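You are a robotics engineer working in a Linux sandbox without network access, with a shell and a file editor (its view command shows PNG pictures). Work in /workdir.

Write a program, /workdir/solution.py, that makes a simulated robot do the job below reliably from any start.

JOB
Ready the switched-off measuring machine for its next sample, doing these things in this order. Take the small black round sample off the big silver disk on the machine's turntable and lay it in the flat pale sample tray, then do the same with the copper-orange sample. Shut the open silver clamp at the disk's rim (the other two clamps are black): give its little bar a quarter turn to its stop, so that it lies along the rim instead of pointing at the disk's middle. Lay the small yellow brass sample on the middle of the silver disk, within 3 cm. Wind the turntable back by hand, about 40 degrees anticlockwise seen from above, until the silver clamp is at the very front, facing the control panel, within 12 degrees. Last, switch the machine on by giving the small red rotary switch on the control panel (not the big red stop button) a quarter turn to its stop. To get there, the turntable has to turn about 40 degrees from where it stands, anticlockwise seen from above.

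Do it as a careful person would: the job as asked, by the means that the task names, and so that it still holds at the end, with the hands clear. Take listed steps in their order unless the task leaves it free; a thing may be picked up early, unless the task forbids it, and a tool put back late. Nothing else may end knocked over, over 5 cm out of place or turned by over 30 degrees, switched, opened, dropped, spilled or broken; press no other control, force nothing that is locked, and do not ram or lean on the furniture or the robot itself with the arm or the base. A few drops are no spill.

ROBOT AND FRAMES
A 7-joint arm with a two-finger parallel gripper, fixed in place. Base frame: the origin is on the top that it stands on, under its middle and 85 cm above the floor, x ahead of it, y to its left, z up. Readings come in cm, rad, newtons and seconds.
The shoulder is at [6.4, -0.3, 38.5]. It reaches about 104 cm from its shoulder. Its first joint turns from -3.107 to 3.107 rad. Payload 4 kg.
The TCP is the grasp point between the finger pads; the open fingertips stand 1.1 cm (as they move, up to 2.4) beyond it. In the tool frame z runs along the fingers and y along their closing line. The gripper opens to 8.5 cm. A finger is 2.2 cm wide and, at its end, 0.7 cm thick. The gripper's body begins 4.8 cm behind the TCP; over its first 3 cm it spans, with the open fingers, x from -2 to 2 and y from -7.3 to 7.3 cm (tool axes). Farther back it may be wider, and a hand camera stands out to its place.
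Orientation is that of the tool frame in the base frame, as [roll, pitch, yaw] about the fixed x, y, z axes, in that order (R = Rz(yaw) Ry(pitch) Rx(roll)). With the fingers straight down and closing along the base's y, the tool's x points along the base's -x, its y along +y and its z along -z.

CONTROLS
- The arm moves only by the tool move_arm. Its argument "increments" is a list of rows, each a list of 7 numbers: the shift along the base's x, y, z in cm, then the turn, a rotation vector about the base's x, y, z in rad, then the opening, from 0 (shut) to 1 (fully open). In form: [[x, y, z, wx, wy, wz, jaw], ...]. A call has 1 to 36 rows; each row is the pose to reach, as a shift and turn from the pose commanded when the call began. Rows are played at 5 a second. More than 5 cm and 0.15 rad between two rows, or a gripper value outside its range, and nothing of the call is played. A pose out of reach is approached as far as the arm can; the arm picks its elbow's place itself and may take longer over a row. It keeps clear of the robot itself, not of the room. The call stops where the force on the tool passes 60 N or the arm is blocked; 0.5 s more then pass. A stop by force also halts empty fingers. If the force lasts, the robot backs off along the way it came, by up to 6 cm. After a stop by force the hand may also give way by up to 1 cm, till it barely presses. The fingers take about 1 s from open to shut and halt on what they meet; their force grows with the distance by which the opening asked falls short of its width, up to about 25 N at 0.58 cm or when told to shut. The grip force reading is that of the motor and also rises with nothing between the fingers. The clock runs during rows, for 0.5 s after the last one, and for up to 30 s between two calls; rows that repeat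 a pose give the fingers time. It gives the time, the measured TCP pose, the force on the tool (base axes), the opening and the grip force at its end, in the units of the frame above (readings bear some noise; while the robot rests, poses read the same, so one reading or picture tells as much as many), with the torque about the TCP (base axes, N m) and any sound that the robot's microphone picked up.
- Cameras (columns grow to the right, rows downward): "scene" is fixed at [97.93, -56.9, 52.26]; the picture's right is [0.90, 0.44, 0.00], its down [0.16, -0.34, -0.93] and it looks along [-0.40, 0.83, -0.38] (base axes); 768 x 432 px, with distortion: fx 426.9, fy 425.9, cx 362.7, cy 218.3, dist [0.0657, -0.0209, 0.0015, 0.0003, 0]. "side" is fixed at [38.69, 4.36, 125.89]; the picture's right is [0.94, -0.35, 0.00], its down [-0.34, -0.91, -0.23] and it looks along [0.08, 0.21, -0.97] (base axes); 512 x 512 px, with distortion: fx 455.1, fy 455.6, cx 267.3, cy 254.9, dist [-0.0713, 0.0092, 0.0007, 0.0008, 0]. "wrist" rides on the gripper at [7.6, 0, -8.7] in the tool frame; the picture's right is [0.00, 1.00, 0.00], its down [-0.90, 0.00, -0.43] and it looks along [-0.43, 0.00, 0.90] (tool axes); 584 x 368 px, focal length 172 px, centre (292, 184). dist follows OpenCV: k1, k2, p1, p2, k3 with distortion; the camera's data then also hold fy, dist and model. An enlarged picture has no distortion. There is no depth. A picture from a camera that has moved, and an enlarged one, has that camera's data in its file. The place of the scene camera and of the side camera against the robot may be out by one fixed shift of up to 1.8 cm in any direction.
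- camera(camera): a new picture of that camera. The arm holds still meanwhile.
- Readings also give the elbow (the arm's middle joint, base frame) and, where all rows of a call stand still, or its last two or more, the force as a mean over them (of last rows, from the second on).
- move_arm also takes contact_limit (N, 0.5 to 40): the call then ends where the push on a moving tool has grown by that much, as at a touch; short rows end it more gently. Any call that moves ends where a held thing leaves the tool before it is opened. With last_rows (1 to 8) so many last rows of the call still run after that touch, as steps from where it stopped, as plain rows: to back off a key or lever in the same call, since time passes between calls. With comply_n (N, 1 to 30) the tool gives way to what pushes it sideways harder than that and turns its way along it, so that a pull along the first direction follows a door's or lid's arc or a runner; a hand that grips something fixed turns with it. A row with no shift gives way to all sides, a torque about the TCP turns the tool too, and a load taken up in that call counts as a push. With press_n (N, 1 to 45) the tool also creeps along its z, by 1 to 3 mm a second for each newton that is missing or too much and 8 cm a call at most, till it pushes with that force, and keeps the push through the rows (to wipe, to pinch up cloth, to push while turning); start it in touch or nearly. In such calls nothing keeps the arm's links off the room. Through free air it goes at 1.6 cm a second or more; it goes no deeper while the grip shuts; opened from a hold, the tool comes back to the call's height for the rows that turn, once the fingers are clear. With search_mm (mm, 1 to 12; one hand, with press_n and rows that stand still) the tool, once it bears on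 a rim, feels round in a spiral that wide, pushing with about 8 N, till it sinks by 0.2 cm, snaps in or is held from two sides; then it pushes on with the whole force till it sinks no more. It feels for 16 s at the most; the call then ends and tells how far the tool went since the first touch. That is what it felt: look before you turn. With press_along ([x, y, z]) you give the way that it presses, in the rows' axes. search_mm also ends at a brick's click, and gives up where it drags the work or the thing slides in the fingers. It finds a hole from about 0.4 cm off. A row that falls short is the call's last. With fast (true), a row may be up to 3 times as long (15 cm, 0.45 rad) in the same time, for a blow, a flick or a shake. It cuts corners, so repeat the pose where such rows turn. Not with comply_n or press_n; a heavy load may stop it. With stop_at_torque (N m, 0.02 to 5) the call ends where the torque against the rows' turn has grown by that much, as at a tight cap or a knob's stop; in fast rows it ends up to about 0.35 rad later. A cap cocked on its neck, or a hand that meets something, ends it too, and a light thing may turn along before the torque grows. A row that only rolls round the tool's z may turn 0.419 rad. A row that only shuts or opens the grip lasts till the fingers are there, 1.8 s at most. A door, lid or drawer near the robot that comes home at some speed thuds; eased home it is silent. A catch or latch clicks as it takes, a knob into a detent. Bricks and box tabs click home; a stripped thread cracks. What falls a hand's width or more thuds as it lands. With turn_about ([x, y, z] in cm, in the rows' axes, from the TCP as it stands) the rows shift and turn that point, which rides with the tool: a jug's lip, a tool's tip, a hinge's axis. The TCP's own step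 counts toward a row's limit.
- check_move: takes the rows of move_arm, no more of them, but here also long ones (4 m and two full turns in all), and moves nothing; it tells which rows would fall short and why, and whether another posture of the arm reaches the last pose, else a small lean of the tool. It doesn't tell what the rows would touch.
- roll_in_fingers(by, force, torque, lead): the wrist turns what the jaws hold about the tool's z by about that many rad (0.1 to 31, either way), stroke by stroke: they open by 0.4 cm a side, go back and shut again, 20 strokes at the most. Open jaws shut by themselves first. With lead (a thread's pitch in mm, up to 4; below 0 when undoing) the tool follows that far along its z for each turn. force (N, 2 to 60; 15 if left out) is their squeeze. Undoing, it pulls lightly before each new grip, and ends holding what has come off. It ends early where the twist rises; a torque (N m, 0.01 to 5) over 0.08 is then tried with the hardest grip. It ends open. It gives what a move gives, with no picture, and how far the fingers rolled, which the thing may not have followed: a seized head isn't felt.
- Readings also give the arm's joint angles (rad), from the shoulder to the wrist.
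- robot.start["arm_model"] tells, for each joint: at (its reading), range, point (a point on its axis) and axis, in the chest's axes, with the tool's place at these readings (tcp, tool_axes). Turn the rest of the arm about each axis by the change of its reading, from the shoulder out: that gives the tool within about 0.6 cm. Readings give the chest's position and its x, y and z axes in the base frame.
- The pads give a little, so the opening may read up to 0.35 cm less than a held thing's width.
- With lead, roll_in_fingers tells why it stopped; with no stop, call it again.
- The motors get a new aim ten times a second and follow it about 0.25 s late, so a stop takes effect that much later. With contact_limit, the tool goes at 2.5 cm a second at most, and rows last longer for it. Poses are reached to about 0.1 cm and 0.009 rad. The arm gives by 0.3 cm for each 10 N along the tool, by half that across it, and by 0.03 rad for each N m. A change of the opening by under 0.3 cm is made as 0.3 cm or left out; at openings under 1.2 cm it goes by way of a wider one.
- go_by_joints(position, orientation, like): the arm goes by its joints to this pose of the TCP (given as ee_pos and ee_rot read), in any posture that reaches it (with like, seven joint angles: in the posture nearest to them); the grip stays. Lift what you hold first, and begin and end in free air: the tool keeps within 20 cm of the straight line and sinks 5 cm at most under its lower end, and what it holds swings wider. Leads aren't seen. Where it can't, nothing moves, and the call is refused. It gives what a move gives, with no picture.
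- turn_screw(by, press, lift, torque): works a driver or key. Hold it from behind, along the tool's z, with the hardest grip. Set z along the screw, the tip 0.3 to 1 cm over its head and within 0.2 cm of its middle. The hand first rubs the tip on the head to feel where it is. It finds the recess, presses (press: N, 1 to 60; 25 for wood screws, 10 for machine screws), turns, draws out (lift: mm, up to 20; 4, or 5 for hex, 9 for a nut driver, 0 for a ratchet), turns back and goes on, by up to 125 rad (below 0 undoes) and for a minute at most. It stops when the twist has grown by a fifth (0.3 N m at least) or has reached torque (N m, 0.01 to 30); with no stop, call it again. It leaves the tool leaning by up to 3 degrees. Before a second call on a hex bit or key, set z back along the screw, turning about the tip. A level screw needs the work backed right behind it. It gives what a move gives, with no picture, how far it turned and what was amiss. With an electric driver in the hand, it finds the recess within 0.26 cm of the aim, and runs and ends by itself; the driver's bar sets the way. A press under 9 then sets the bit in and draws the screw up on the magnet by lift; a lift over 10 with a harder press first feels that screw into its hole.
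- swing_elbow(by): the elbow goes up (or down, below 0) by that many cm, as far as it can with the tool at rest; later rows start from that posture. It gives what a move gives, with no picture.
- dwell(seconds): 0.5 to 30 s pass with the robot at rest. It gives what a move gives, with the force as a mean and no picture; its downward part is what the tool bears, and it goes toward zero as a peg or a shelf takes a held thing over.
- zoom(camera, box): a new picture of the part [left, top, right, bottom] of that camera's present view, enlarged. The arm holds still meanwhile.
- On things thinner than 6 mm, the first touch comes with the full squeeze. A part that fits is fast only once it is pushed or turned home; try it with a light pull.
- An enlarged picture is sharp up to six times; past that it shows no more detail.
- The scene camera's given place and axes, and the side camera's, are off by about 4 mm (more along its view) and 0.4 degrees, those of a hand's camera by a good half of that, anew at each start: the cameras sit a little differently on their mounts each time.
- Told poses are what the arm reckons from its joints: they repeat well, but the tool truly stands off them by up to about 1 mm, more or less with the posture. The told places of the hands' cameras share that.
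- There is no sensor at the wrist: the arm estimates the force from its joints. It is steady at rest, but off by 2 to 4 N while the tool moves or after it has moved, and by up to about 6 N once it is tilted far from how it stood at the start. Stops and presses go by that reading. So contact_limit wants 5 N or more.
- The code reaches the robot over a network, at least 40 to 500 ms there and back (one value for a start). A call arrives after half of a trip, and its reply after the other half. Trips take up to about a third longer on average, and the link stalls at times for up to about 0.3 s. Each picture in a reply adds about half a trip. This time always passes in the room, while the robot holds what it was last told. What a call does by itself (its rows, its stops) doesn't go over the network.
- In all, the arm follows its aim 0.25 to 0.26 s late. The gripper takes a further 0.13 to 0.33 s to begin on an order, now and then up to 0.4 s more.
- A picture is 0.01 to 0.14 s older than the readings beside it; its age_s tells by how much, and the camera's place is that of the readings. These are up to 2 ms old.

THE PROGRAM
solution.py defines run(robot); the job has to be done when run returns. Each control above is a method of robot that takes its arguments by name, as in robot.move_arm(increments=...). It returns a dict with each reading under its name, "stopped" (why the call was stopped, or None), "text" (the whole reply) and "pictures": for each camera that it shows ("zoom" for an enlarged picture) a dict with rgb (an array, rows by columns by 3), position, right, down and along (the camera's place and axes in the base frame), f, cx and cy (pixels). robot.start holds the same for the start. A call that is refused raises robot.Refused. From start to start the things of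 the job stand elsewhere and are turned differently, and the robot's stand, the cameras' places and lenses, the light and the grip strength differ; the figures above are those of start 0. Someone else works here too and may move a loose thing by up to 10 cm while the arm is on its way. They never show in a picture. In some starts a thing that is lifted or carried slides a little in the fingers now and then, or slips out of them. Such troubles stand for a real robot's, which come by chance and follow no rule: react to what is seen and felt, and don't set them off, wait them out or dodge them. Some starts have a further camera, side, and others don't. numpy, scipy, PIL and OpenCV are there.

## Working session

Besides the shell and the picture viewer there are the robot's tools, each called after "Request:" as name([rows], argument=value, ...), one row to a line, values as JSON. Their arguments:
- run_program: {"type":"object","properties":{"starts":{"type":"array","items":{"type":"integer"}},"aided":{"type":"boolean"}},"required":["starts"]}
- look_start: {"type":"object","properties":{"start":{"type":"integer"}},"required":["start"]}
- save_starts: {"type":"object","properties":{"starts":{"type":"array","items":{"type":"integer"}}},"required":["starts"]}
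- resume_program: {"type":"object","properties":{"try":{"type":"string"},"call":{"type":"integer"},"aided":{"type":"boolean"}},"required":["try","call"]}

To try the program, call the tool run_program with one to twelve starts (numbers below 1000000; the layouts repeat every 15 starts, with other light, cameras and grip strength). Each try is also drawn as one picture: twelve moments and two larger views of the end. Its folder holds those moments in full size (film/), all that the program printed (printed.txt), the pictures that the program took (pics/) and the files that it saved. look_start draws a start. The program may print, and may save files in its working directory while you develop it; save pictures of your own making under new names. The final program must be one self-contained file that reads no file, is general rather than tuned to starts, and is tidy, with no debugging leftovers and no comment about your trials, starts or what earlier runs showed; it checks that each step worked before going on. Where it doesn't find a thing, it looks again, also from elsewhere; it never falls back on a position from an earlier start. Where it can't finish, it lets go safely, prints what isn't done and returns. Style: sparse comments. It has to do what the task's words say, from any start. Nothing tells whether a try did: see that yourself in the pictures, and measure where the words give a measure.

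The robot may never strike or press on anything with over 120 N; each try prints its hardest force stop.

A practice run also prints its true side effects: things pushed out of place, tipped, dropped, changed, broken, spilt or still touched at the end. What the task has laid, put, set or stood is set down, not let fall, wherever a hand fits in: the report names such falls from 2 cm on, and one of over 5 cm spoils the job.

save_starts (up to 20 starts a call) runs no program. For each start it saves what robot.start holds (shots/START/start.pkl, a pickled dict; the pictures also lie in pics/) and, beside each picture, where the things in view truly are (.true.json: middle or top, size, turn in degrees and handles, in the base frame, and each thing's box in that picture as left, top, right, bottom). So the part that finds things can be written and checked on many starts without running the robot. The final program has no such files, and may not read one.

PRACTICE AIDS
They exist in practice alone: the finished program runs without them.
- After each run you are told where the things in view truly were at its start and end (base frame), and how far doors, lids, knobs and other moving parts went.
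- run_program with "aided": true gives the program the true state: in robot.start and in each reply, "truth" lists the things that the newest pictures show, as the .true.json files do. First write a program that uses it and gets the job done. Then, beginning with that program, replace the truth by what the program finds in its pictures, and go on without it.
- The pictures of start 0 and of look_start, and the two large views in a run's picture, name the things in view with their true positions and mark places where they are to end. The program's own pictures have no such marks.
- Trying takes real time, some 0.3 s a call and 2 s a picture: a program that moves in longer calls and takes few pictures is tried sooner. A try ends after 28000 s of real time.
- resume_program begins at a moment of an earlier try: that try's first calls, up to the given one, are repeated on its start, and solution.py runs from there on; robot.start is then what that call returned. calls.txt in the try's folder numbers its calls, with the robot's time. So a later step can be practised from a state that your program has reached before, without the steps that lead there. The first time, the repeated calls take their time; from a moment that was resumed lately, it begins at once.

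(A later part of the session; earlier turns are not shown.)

View /workdir/tmp/all_scene.png

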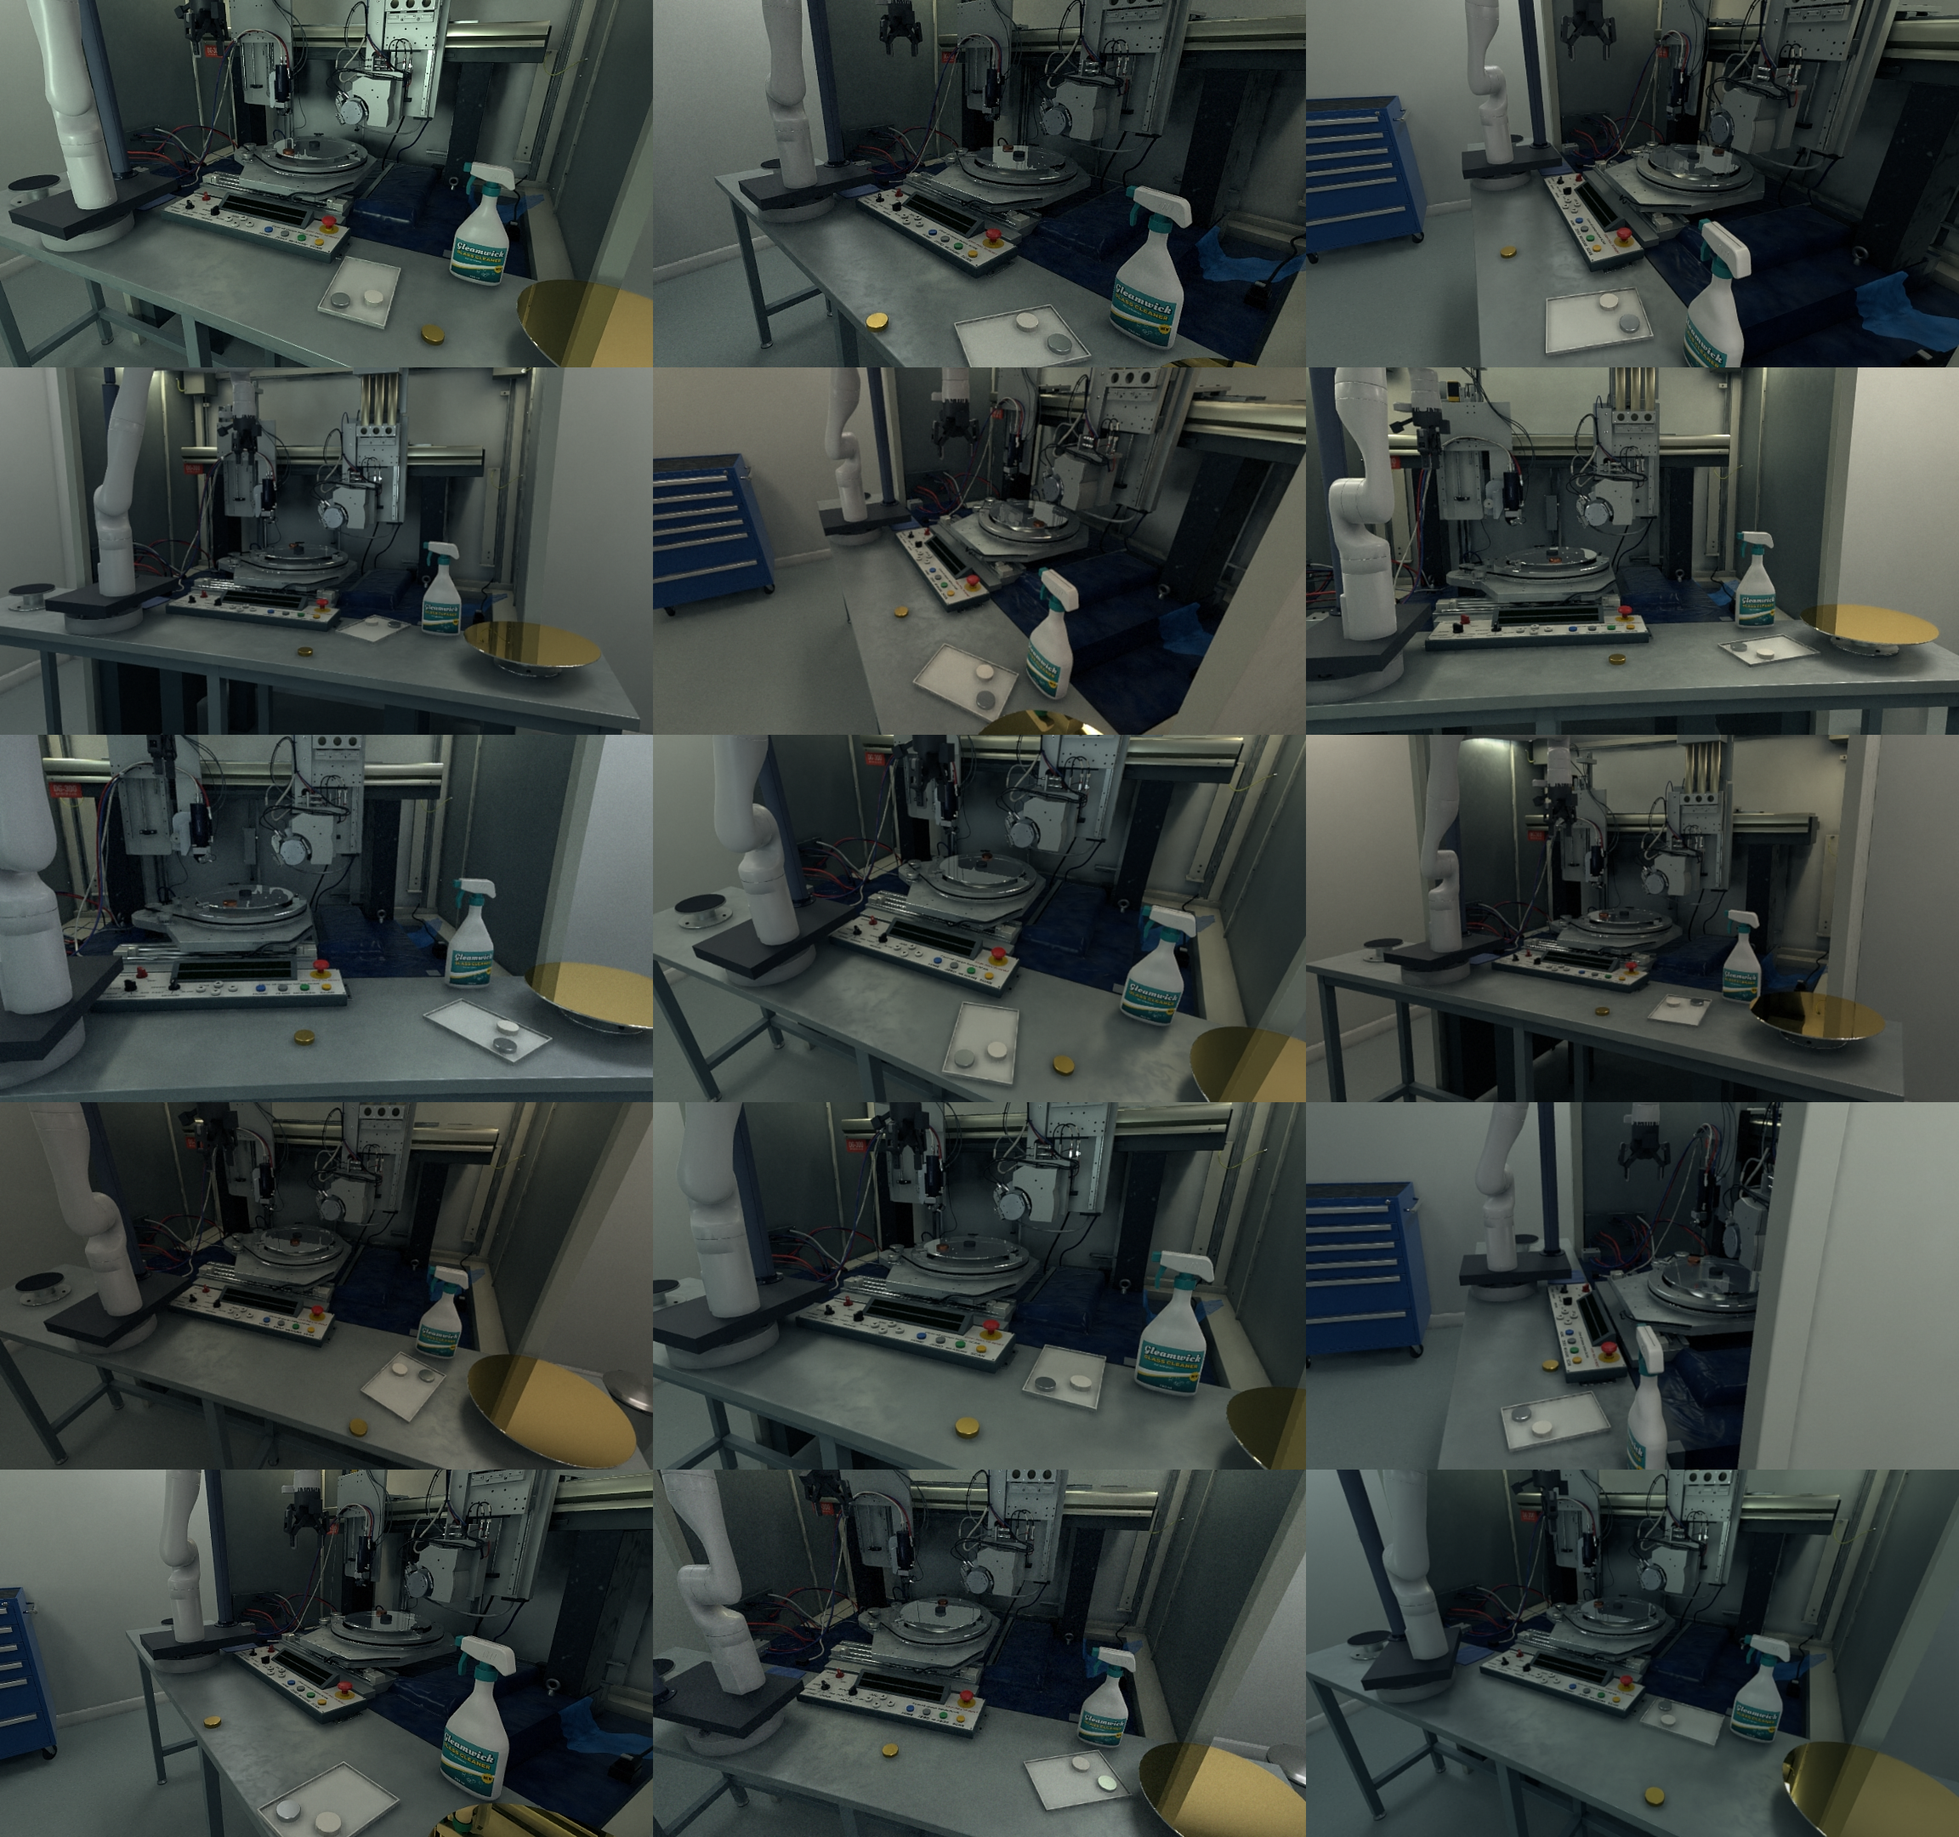

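View /workdir/tmp/all_wrist.png

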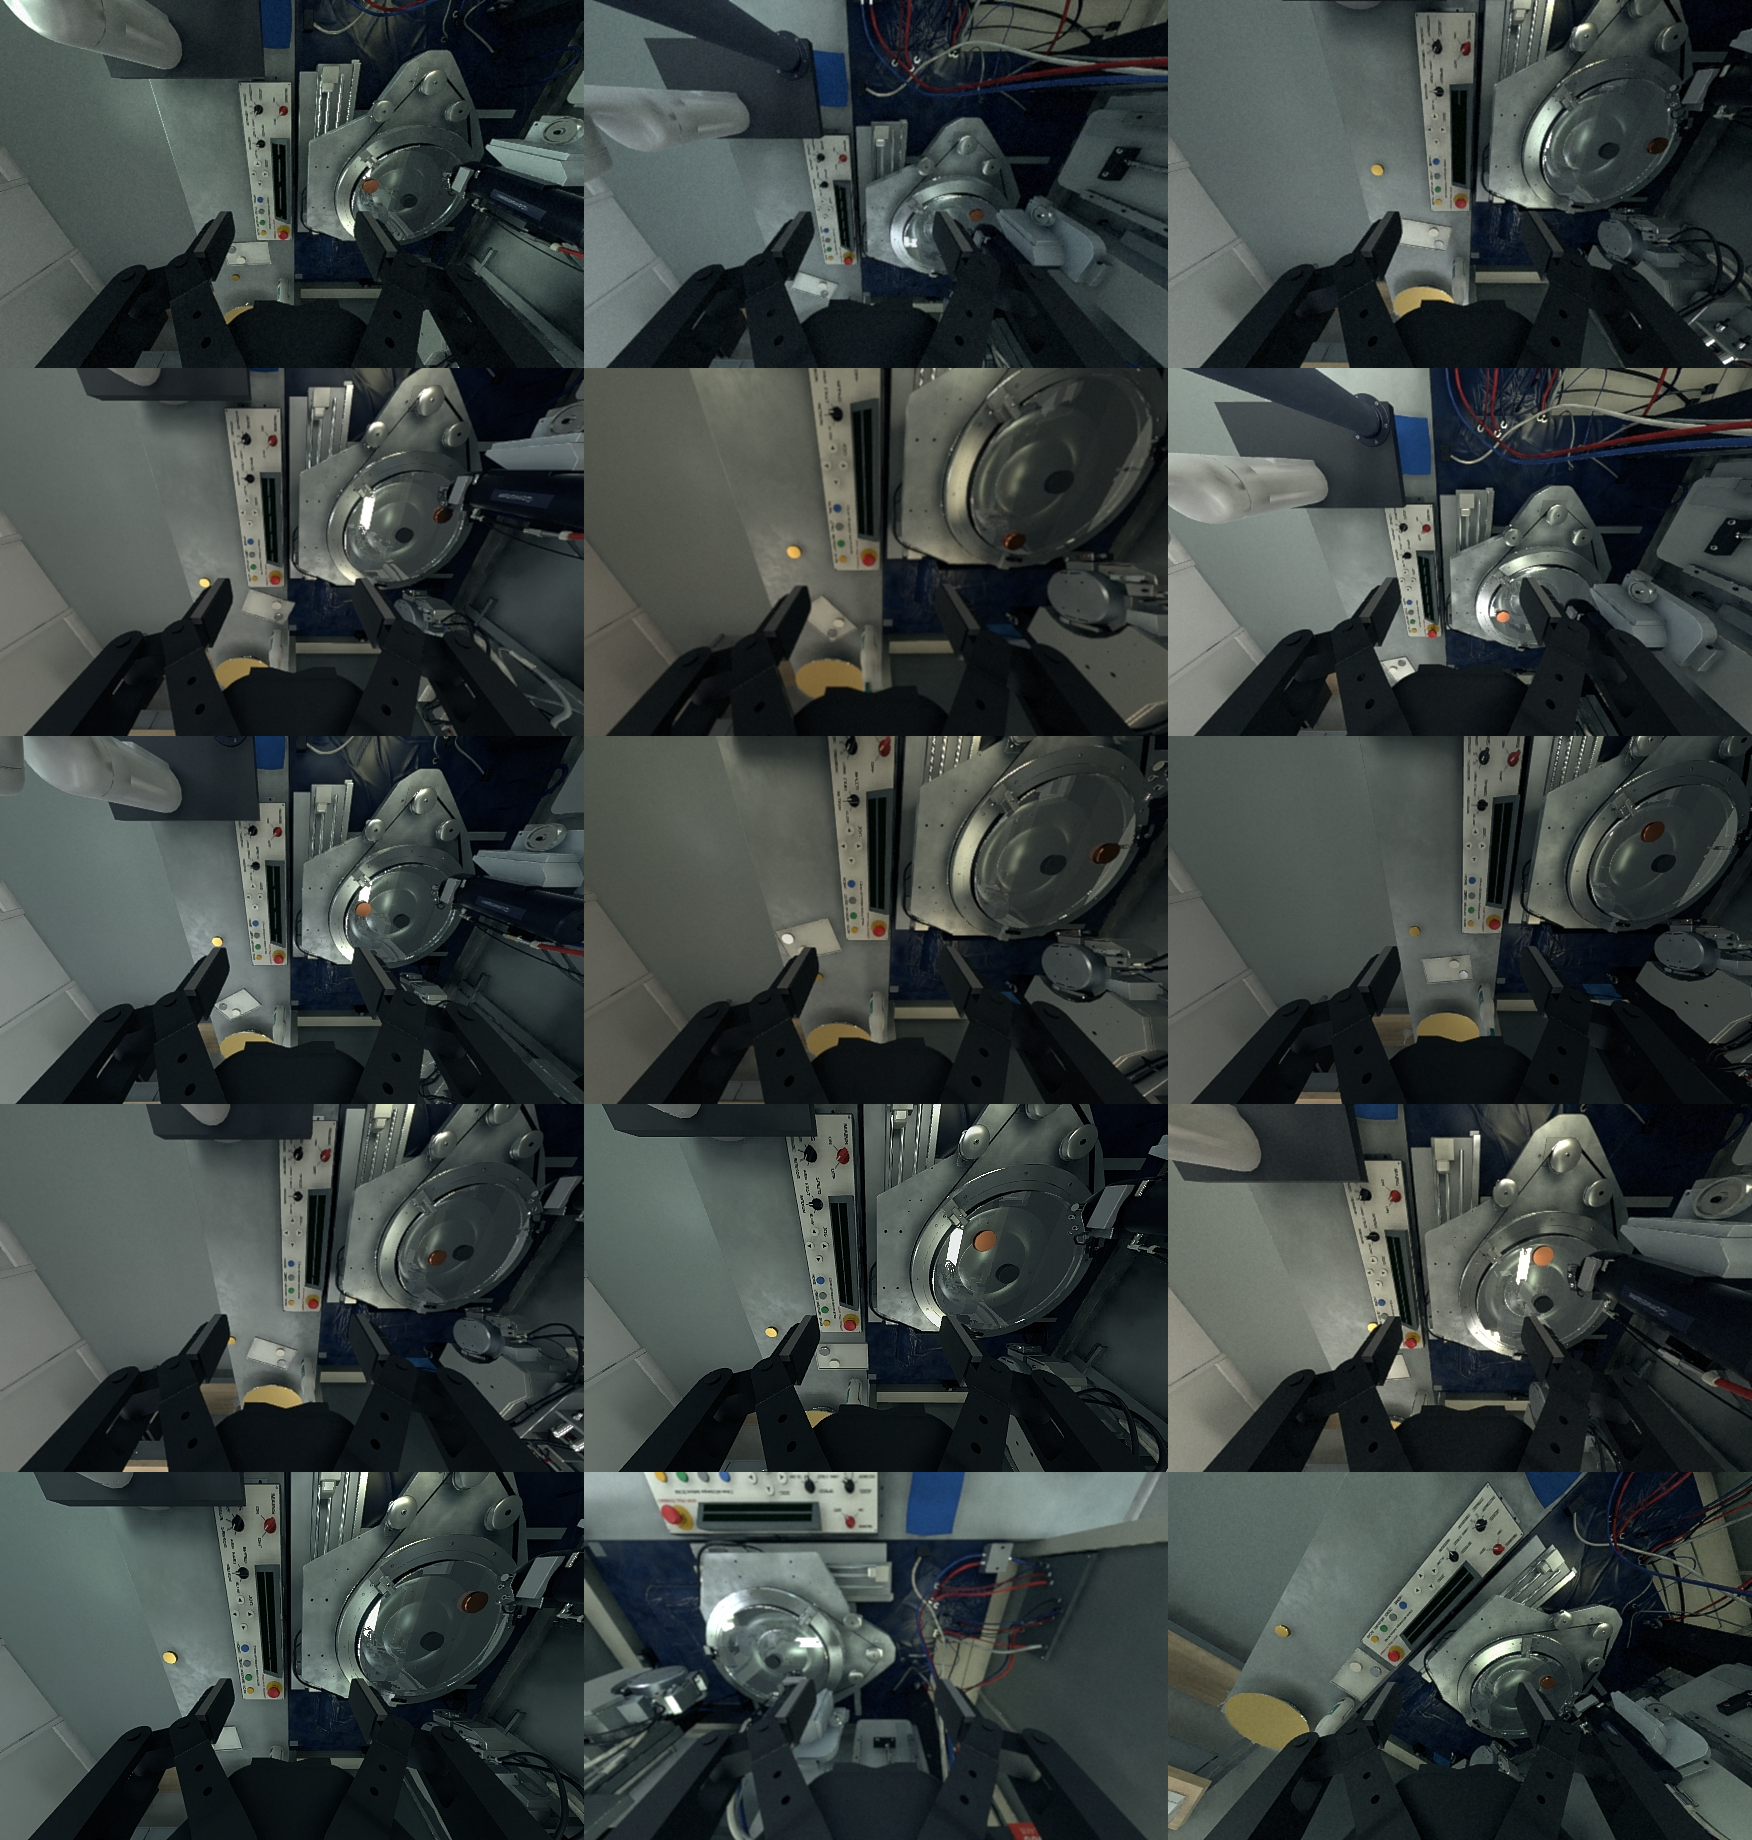

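View /workdir/tmp/all_side.png

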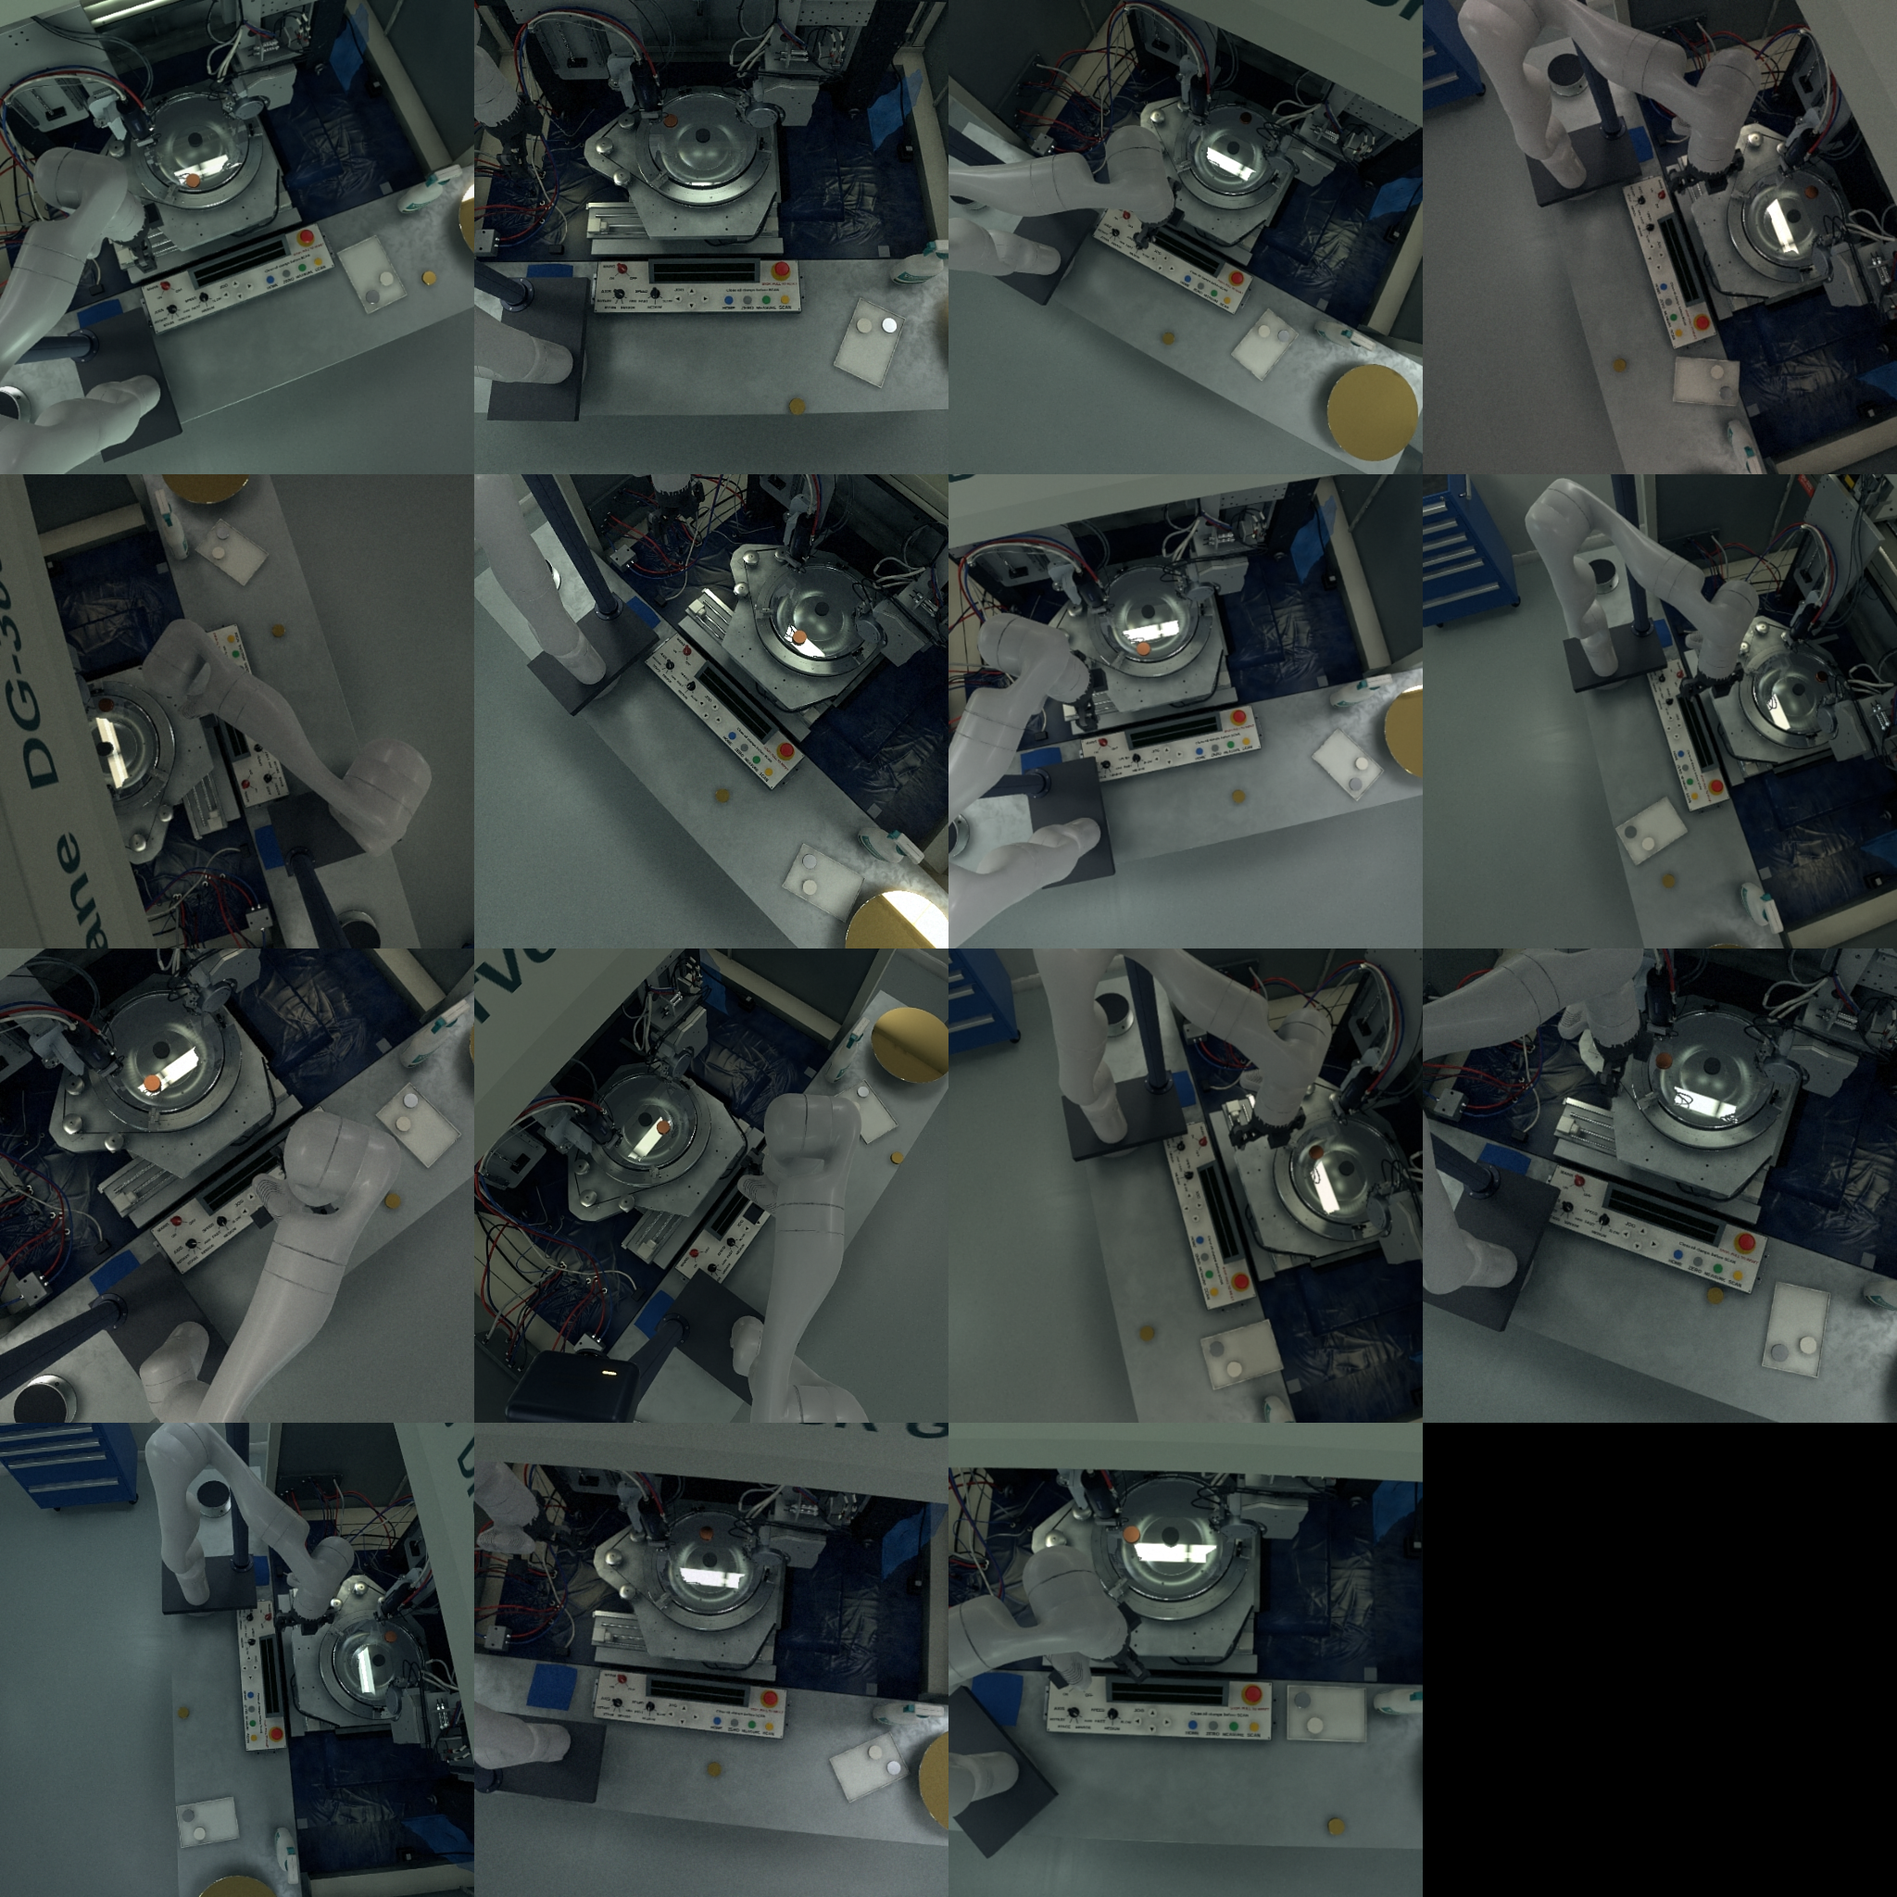

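```bash
cd /workdir; cat > solution.py <<'E'
import numpy as np, os, sys, pickle
def proj(p,P):
    d=np.array(P,float)-p['position']
    return np.array([p['cx']+p['f']*(d@p['right'])/(d@p['along']), p['cy']+p['f']*(d@p['down'])/(d@p['along'])]), d@p['along']
def run(robot):
    print(os.getcwd(), sys.version, [a for a in dir(robot) if not a.startswith('_')])
    T={t['name']:t for t in robot.start['truth']} if isinstance(robot.start['truth'],list) else robot.start['truth']
    print(T.keys())
    c=np.array(T['turntable']['centre'])
    for cam in ['scene','side']:
        p=robot.start['pictures'][cam]
        H,W=p['rgb'].shape[:2]
        for P,r in [(c+[0,0,20],38),(T['front disk clamp']['centre'],10)]:
            u,z=proj(p,P); h=r*p['f']/z
            k=H/W
            box=[max(0,u[0]-h),max(0,u[1]-h*k),min(W,u[0]+h),min(H,u[1]+h*k)]
            o=robot.zoom(camera=cam,box=[int(b) for b in box])
            z=o['pictures']['zoom']
            print(o['text']); print(box,{a:(b if a!='rgb' else b.shape) for a,b in z.items()})
E
```

```text
(no output)
```

Request:
run_program(starts=[6,11,2], aided=true)

```text
start 6: the program ran to its end; ended at 0 s after 4 calls; force stops 0; side effects: none; picture: runs/002_start6/film.png
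truly, at the start (base frame, cm): graphite sample middle [36.8, 60.0, 15.5], turned 0.0 degrees; sample tray middle [89.3, 3.2, 0.5], turned 123.0 degrees; copper sample middle [33.3, 48.9, 15.3], turned -25.0 degrees; front disk clamp middle [25.9, 48.1, 15.2], turned to 90.0 degrees (shut 0.0, open 90.0); brass sample middle [52.7, 0.6, 0.6], turned -82.0 degrees; middle of the circular disk top [36.8, 60.0, 14.8], turned -40.0 degrees; turntable middle [36.8, 60.0, 11.2], turned to -40.0 degrees (shut 0.0, open 360.0); mains switch middle [14.5, 25.7, 4.0], turned to 0.0 degrees (shut 0.0, open 90.0); black trigger lead middle [20.5, 63.0, 59.9]; arm head middle [17.0, 65.3, 44.2], slid to 0.0 (shut 0.0, open 7.2); black sensor lead middle [45.0, 58.0, 38.5]; grey probe lead middle [19.9, 64.1, 63.9]; grey shutter lead middle [19.8, 65.4, 63.2]; black filter lead middle [45.6, 59.2, 39.1]; second belt pulley middle [14.4, 49.8, 11.3], turned to 358.1 degrees (shut 0.0, open 360.0)
truly, at the end (base frame, cm): graphite sample middle [36.8, 60.0, 15.5], turned 0.0 degrees; sample tray middle [89.3, 3.2, 0.5], turned 123.0 degrees; copper sample middle [33.3, 48.9, 15.3], turned -25.0 degrees; front disk clamp middle [25.9, 48.1, 15.2], turned to 90.0 degrees (shut 0.0, open 90.0); brass sample middle [52.7, 0.6, 0.6], turned -82.0 degrees; middle of the circular disk top [36.8, 60.0, 14.8], turned -40.0 degrees; turntable middle [36.8, 60.0, 11.2], turned to -40.0 degrees (shut 0.0, open 360.0); mains switch middle [14.5, 25.7, 4.0], turned to 0.0 degrees (shut 0.0, open 90.0); black trigger lead middle [20.5, 63.0, 59.9]; arm head middle [17.0, 65.3, 44.2], slid to 0.0 (shut 0.0, open 7.2); black sensor lead middle [45.0, 58.0, 38.5]; grey probe lead middle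 [19.9, 64.1, 63.9]; grey shutter lead middle [19.8, 65.4, 63.2]; black filter lead middle [45.6, 59.2, 39.1]; second belt pulley middle [14.4, 49.8, 11.3], turned to 358.1 degrees (shut 0.0, open 360.0)
truly, parts that move: front disk clamp turns from 0 (shut) to 90 (open) degrees: 90 at the start, 90 to 90 on the way, 90 at the end; turntable turns from 0 (shut) to 360 (open) degrees: -40 at the start, -40 to -40 on the way, -40 at the end; mains switch turns from 0 (shut) to 90 (open) degrees: 0 at the start, 0 to 0 on the way, 0 at the end; arm head slides from 0 (shut) to 72 (open) mm: 0 at the start, 0 to 0 on the way, 0 at the end; second belt pulley turns from 0 (shut) to 360 (open) degrees: 358.1 at the start, 358.1 to 358.1 on the way, 358.1 at the end; front clamp shoe slides from 0 (shut) to 1 (open) mm: 0.5 at the start, 0.5 to 0.5 on the way, 0.5 at the end
/workdir/runs/002_start6 3.13.15 (main, Aug  5 2026, 12:25:43) [GCC 15.3.0] ['Refused', 'start']
dict_keys(['graphite sample', 'sample tray', 'copper sample', 'front disk clamp', 'brass sample', 'middle of the circular disk', 'turntable', 'mains switch', 'black trigger lead', 'arm head', 'black sensor lead', 'grey probe lead', 'grey shutter lead', 'black filter lead', 'second belt pulley'])
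2.62 times; it has an f, cx and cy of its own
[np.float64(141.8084874892828), np.float64(47.64486415322219), np.float64(437.6214422843667), np.float64(214.03965122545688)] {'position': array([ 48.77, -73.01,  48.03]), 'right': array([ 0.9987, -0.0511,  0.    ]), 'down': array([-0.0149, -0.2913, -0.9565]), 'along': array([ 0.0489,  0.9553, -0.2917]), 'f': 1338.3, 'cx': 573.7, 'cy': 446.3, 'age_s': 0.031, 'rgb': (435, 768, 3)}
9.35 times; it has an f, cx and cy of its own
[np.float64(201.93726254706522), np.float64(180.56247309291143), np.float64(284.31845532347825), np.float64(226.90189402964376)] {'position': array([ 48.77, -73.01,  48.03]), 'right': array([ 0.9987, -0.0511,  0.    ]), 'down': array([-0.0149, -0.2913, -0.9565]), 'along': array([ 0.0489,  0.9553, -0.2917]), 'f': 4781.5, 'cx': 1502.7, 'cy': 361.1, 'age_s': 0.041, 'rgb': (435, 768, 3)}
1.55 times; it has an f, cx and cy of its own
[np.float64(52.921634641347026), 0, np.float64(369.7746392719398), np.float64(285.1438485935066)] {'position': array([ 40.34,  11.92, 126.83]), 'right': array([ 0.9783, -0.2071,  0.    ]), 'down': array([-0.2045, -0.9662, -0.1567]), 'along': array([ 0.0324,  0.1533, -0.9876]), 'f': 656.6, 'cx': 349.7, 'cy': 439.0, 'age_s': 0.015, 'rgb': (512, 512, 3)}
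6.84 times; it has an f, cx and cy of its own
[np.float64(151.04802450612198), np.float64(164.78052980253273), np.float64(224.57977876931187), np.float64(238.31228406572262)] {'position': array([ 40.34,  11.92, 126.83]), 'right': array([ 0.9783, -0.2071,  0.    ]), 'down': array([-0.2045, -0.9662, -0.1567]), 'along': array([ 0.0324,  0.1533, -0.9876]), 'f': 2901.5, 'cx': 806.1, 'cy': 627.5, 'age_s': 0.026, 'rgb': (512, 512, 3)}

start 11: the program ran to its end; ended at 1 s after 4 calls; force stops 0; side effects: none; picture: runs/002_start11/film.png
truly, at the start (base frame, cm): graphite sample middle [36.8, 60.0, 15.5], turned 0.0 degrees; sample tray middle [75.9, 9.7, 0.5], turned 97.0 degrees; copper sample middle [25.6, 57.6, 15.3], turned -50.0 degrees; front disk clamp middle [25.9, 48.1, 15.2], turned to 90.0 degrees (shut 0.0, open 90.0); brass sample middle [55.1, 10.7, 0.6], turned -49.0 degrees; middle of the circular disk top [36.8, 60.0, 14.8], turned -40.0 degrees; turntable middle [36.8, 60.0, 11.2], turned to -40.0 degrees (shut 0.0, open 360.0); mains switch middle [14.5, 25.7, 4.0], turned to 0.0 degrees (shut 0.0, open 90.0); arm head middle [17.0, 65.3, 44.2], slid to 0.0 (shut 0.0, open 7.2); black sensor lead middle [45.0, 58.0, 38.5]; black filter lead middle [45.6, 59.2, 39.1]; black trigger lead middle [20.5, 63.0, 59.9]; second belt pulley middle [14.4, 49.8, 11.3], turned to 358.1 degrees (shut 0.0, open 360.0); grey probe lead middle [19.9, 64.1, 63.9]; grey shutter lead middle [19.8, 65.4, 63.2]; circular disk middle [36.8, 60.0, 14.6], turned -40.0 degrees
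truly, at the end (base frame, cm): graphite sample middle [36.8, 60.0, 15.5], turned 0.0 degrees; sample tray middle [75.9, 9.7, 0.5], turned 97.0 degrees; copper sample middle [25.6, 57.6, 15.3], turned -50.0 degrees; front disk clamp middle [25.9, 48.1, 15.2], turned to 90.0 degrees (shut 0.0, open 90.0); brass sample middle [55.1, 10.7, 0.6], turned -49.0 degrees; middle of the circular disk top [36.8, 60.0, 14.8], turned -40.0 degrees; turntable middle [36.8, 60.0, 11.2], turned to -40.0 degrees (shut 0.0, open 360.0); mains switch middle [14.5, 25.7, 4.0], turned to 0.0 degrees (shut 0.0, open 90.0); arm head middle [17.0, 65.3, 44.2], slid to 0.0 (shut 0.0, open 7.2); black sensor lead middle [45.0, 58.0, 38.5]; black filter lead middle [45.6, 59.2, 39.1]; black trigger lead middle [20.5, 63.0, 59.9]; second belt pulley middle [14.4, 49.8, 11.3], turned to 358.1 degrees (shut 0.0, open 360.0); grey probe lead middle [19.9, 64.1, 63.9]; grey shutter lead middle [19.8, 65.4, 63.2]; circular disk middle [36.8, 60.0, 14.6], turned -40.0 degrees
truly, parts that move: front disk clamp turns from 0 (shut) to 90 (open) degrees: 90 at the start, 90 to 90 on the way, 90 at the end; turntable turns from 0 (shut) to 360 (open) degrees: -40 at the start, -40 to -40 on the way, -40 at the end; mains switch turns from 0 (shut) to 90 (open) degrees: 0 at the start, 0 to 0 on the way, 0 at the end; arm head slides from 0 (shut) to 72 (open) mm: 0 at the start, 0 to 0 on the way, 0 at the end; second belt pulley turns from 0 (shut) to 360 (open) degrees: 358.1 at the start, 358.1 to 358.1 on the way, 358.1 at the end; front clamp shoe slides from 0 (shut) to 1 (open) mm: 0.5 at the start, 0.5 to 0.5 on the way, 0.5 at the end
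/workdir/runs/002_start11 3.13.15 (main, Aug  5 2026, 12:25:43) [GCC 15.3.0] ['Refused', 'start']
dict_keys(['graphite sample', 'sample tray', 'copper sample', 'front disk clamp', 'brass sample', 'middle of the circular disk', 'turntable', 'mains switch', 'arm head', 'black sensor lead', 'black filter lead', 'black trigger lead', 'second belt pulley', 'grey probe lead', 'grey shutter lead', 'circular disk'])
2.40 times; it has an f, cx and cy of its own
[np.float64(325.42191935289054), np.float64(48.1438378252204), np.float64(649.812228314057), np.float64(230.61338661587658)] {'position': array([161.71,   4.52,  63.25]), 'right': array([0.2008, 0.9796, 0.    ]), 'down': array([ 0.3549, -0.0727, -0.9321]), 'along': array([-0.9131,  0.1872, -0.3622]), 'f': 1391.0, 'cx': 91.2, 'cy': 407.0, 'age_s': 0.041, 'rgb': (435, 768, 3)}
9.87 times; it has an f, cx and cy of its own
[np.float64(383.7441925996696), np.float64(170.91519741155042), np.float64(461.3934553726039), np.float64(214.59290772132596)] {'position': array([161.71,   4.52,  63.25]), 'right': array([0.2008, 0.9796, 0.    ]), 'down': array([ 0.3549, -0.0727, -0.9321]), 'along': array([-0.9131,  0.1872, -0.3622]), 'f': 5729.4, 'cx': -200.4, 'cy': 477.3, 'age_s': 0.05, 'rgb': (435, 768, 3)}
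1.24 times; it has an f, cx and cy of its own
[np.float64(112.8938057714833), 0, 512, np.float64(294.8824809649692)] {'position': array([ 45.55,   8.  , 117.48]), 'right': array([0.9435, 0.3314, 0.    ]), 'down': array([ 0.3224, -0.9176, -0.2324]), 'along': array([-0.077 ,  0.2193, -0.9726]), 'f': 633.6, 'cx': 197.9, 'cy': 347.8, 'age_s': 0.035, 'rgb': (512, 512, 3)}
5.46 times; it has an f, cx and cy of its own
[np.float64(196.35648131610702), np.float64(118.31709329698867), np.float64(289.3932875656737), np.float64(211.35389954655534)] {'position': array([ 45.55,   8.  , 117.48]), 'right': array([0.9435, 0.3314, 0.    ]), 'down': array([ 0.3224, -0.9176, -0.2324]), 'along': array([-0.077 ,  0.2193, -0.9726]), 'f': 2786.0, 'cx': 392.4, 'cy': 751.4, 'age_s': 0.034, 'rgb': (512, 512, 3)}

start 2: the program ran to its end; ended at 1 s after 4 calls; force stops 0; side effects: none; picture: runs/002_start2/film.png
truly, at the start (base frame, cm): graphite sample middle [41.8, 60.0, 15.5], turned 0.0 degrees; sample tray middle [81.7, 10.0, 0.5], turned -102.0 degrees; copper sample middle [40.6, 71.3, 15.3], turned 52.0 degrees; front disk clamp middle [30.9, 48.1, 15.2], turned to 90.0 degrees (shut 0.0, open 90.0); brass sample middle [52.3, -3.8, 0.6], turned 98.0 degrees; middle of the circular disk top [41.8, 60.0, 14.8], turned -40.0 degrees; turntable middle [41.8, 60.0, 11.2], turned to -40.0 degrees (shut 0.0, open 360.0); mains switch middle [19.5, 25.7, 4.0], turned to 0.0 degrees (shut 0.0, open 90.0); black sensor lead middle [50.0, 58.0, 38.5]; black filter lead middle [50.6, 59.2, 39.1]; black trigger lead middle [25.5, 63.0, 59.9]; sensor drum middle [56.0, 59.7, 29.1], turned to 0.0 degrees (shut 0.0, open 10.0); arm head middle [22.0, 65.3, 44.2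], slid to 0.0 (shut 0.0, open 7.2); jog up key middle [38.6, 19.3, 3.5], slid to -0.0 (shut 0.0, open 0.2); jog right key middle [42.2, 17.2, 3.5], slid to -0.0 (shut 0.0, open 0.2); jog left key middle [35.0, 17.2, 3.5], slid to -0.0 (shut 0.0, open 0.2)
truly, at the end (base frame, cm): graphite sample middle [41.8, 60.0, 15.5], turned 0.0 degrees; sample tray middle [81.7, 10.0, 0.5], turned -102.0 degrees; copper sample middle [40.6, 71.3, 15.3], turned 52.0 degrees; front disk clamp middle [30.9, 48.1, 15.2], turned to 90.0 degrees (shut 0.0, open 90.0); brass sample middle [52.3, -3.8, 0.6], turned 98.0 degrees; middle of the circular disk top [41.8, 60.0, 14.8], turned -40.0 degrees; turntable middle [41.8, 60.0, 11.2], turned to -40.0 degrees (shut 0.0, open 360.0); mains switch middle [19.5, 25.7, 4.0], turned to 0.0 degrees (shut 0.0, open 90.0); black sensor lead middle [50.0, 58.0, 38.5]; black filter lead middle [50.6, 59.2, 39.1]; black trigger lead middle [25.5, 63.0, 59.9]; sensor drum middle [56.0, 59.7, 29.1], turned to 0.0 degrees (shut 0.0, open 10.0); arm head middle [22.0, 65.3, 44.2], slid to 0.0 (shut 0.0, open 7.2); jog up key middle [38.6, 19.3, 3.5], slid to -0.0 (shut 0.0, open 0.2); jog right key middle [42.2, 17.2, 3.5], slid to -0.0 (shut 0.0, open 0.2); jog left key middle [35.0, 17.2, 3.5], slid to -0.0 (shut 0.0, open 0.2)
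truly, parts that move: front disk clamp turns from 0 (shut) to 90 (open) degrees: 90 at the start, 90 to 90 on the way, 90 at the end; turntable turns from 0 (shut) to 360 (open) degrees: -40 at the start, -40 to -40 on the way, -40 at the end; mains switch turns from 0 (shut) to 90 (open) degrees: 0 at the start, 0 to 0 on the way, 0 at the end; sensor drum turns from 0 (shut) to 10 (open) degrees: 0 at the start, 0 to 0 on the way, 0 at the end; arm head slides from 0 (shut) to 72 (open) mm: 0 at the start, 0 to 0 on the way, 0 at the end; jog up key slides from 0 (shut) to 2 (open) mm: -0 at the start, -0 to -0 on the way, -0 at the end; jog right key slides from 0 (shut) to 2 (open) mm: -0 at the start, -0 to -0 on the way, -0 at the end; jog left key slides from 0 (shut) to 2 (open) mm: -0 at the start, -0 to -0 on the way, -0 at the end
/workdir/runs/002_start2 3.13.15 (main, Aug  5 2026, 12:25:43) [GCC 15.3.0] ['Refused', 'start']
dict_keys(['graphite sample', 'sample tray', 'copper sample', 'front disk clamp', 'brass sample', 'middle of the circular disk', 'turntable', 'mains switch', 'black sensor lead', 'black filter lead', 'black trigger lead', 'sensor drum', 'arm head', 'jog up key', 'jog right key', 'jog left key'])
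2.78 times; it has an f, cx and cy of its own
[np.float64(322.2650188709147), np.float64(51.883380503836904), np.float64(601.6423099220015), np.float64(209.03310672007325)] {'position': array([128.56,  -6.79,  53.01]), 'right': array([0.3958, 0.9184, 0.    ]), 'down': array([ 0.3788, -0.1632, -0.911 ]), 'along': array([-0.8366,  0.3605, -0.4125]), 'f': 1078.5, 'cx': 116.5, 'cy': 460.9, 'age_s': 0.036, 'rgb': (435, 768, 3)}
11.66 times; it has an f, cx and cy of its own
[np.float64(368.52880505446444), np.float64(161.47063350577122), np.float64(434.87273344825314), np.float64(198.78909322727736)] {'position': array([128.56,  -6.79,  53.01]), 'right': array([0.3958, 0.9184, 0.    ]), 'down': array([ 0.3788, -0.1632, -0.911 ]), 'along': array([-0.8366,  0.3605, -0.4125]), 'f': 4529.0, 'cx': -61.5, 'cy': 670.4, 'age_s': 0.032, 'rgb': (435, 768, 3)}
1.62 times; it has an f, cx and cy of its own
[np.float64(168.69170943492495), 0, np.float64(468.3378660549986), np.float64(284.7318487583492)] {'position': array([ 51.66,  14.78, 120.02]), 'right': array([0.878 , 0.4787, 0.    ]), 'down': array([ 0.4732, -0.8678, -0.1517]), 'along': array([-0.0726,  0.1332, -0.9884]), 'f': 605.0, 'cx': 168.1, 'cy': 450.5, 'age_s': 0.028, 'rgb': (512, 512, 3)}
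7.44 times; it has an f, cx and cy of its own
[np.float64(225.53224286360881), np.float64(143.18291993660432), np.float64(293.5745508294845), np.float64(211.22522790248001)] {'position': array([ 51.66,  14.78, 120.02]), 'right': array([0.878 , 0.4787, 0.    ]), 'down': array([ 0.4732, -0.8678, -0.1517]), 'along': array([-0.0726,  0.1332, -0.9884]), 'f': 2773.8, 'cx': 318.7, 'cy': 838.5, 'age_s': 0.024, 'rgb': (512, 512, 3)}
```

```bash
cd /workdir; ls runs/002_start6 runs/002_start6/pics; cat runs/002_start6/calls.txt; python3 -c "
import cv2,numpy as np,glob
def g(i): return np.clip(255*(i/255.)**0.6,0,255).astype(np.uint8)
rows=[]
for s in [6,11,2]:
    f=sorted(glob.glob(f'runs/002_start{s}/pics/*zoom*.png'))
    rows.append(np.hstack([g(cv2.imread(x)) for x in f[:2]]))
cv2.imwrite('tmp/a.png',np.vstack(rows))
"
```

```text
runs/002_start6:
calls.txt
film
film.png
pics
printed.txt
solution.py

runs/002_start6/pics:
000_scene.json
000_scene.png
000_side.json
000_side.png
000_wrist.json
000_wrist.png
001_zoom.json
001_zoom.png
002_zoom.json
002_zoom.png
003_zoom.json
003_zoom.png
004_zoom.json
004_zoom.png
1 0.1 s zoom
2 0.2 s zoom
3 0.3 s zoom
4 0.4 s zoom
```

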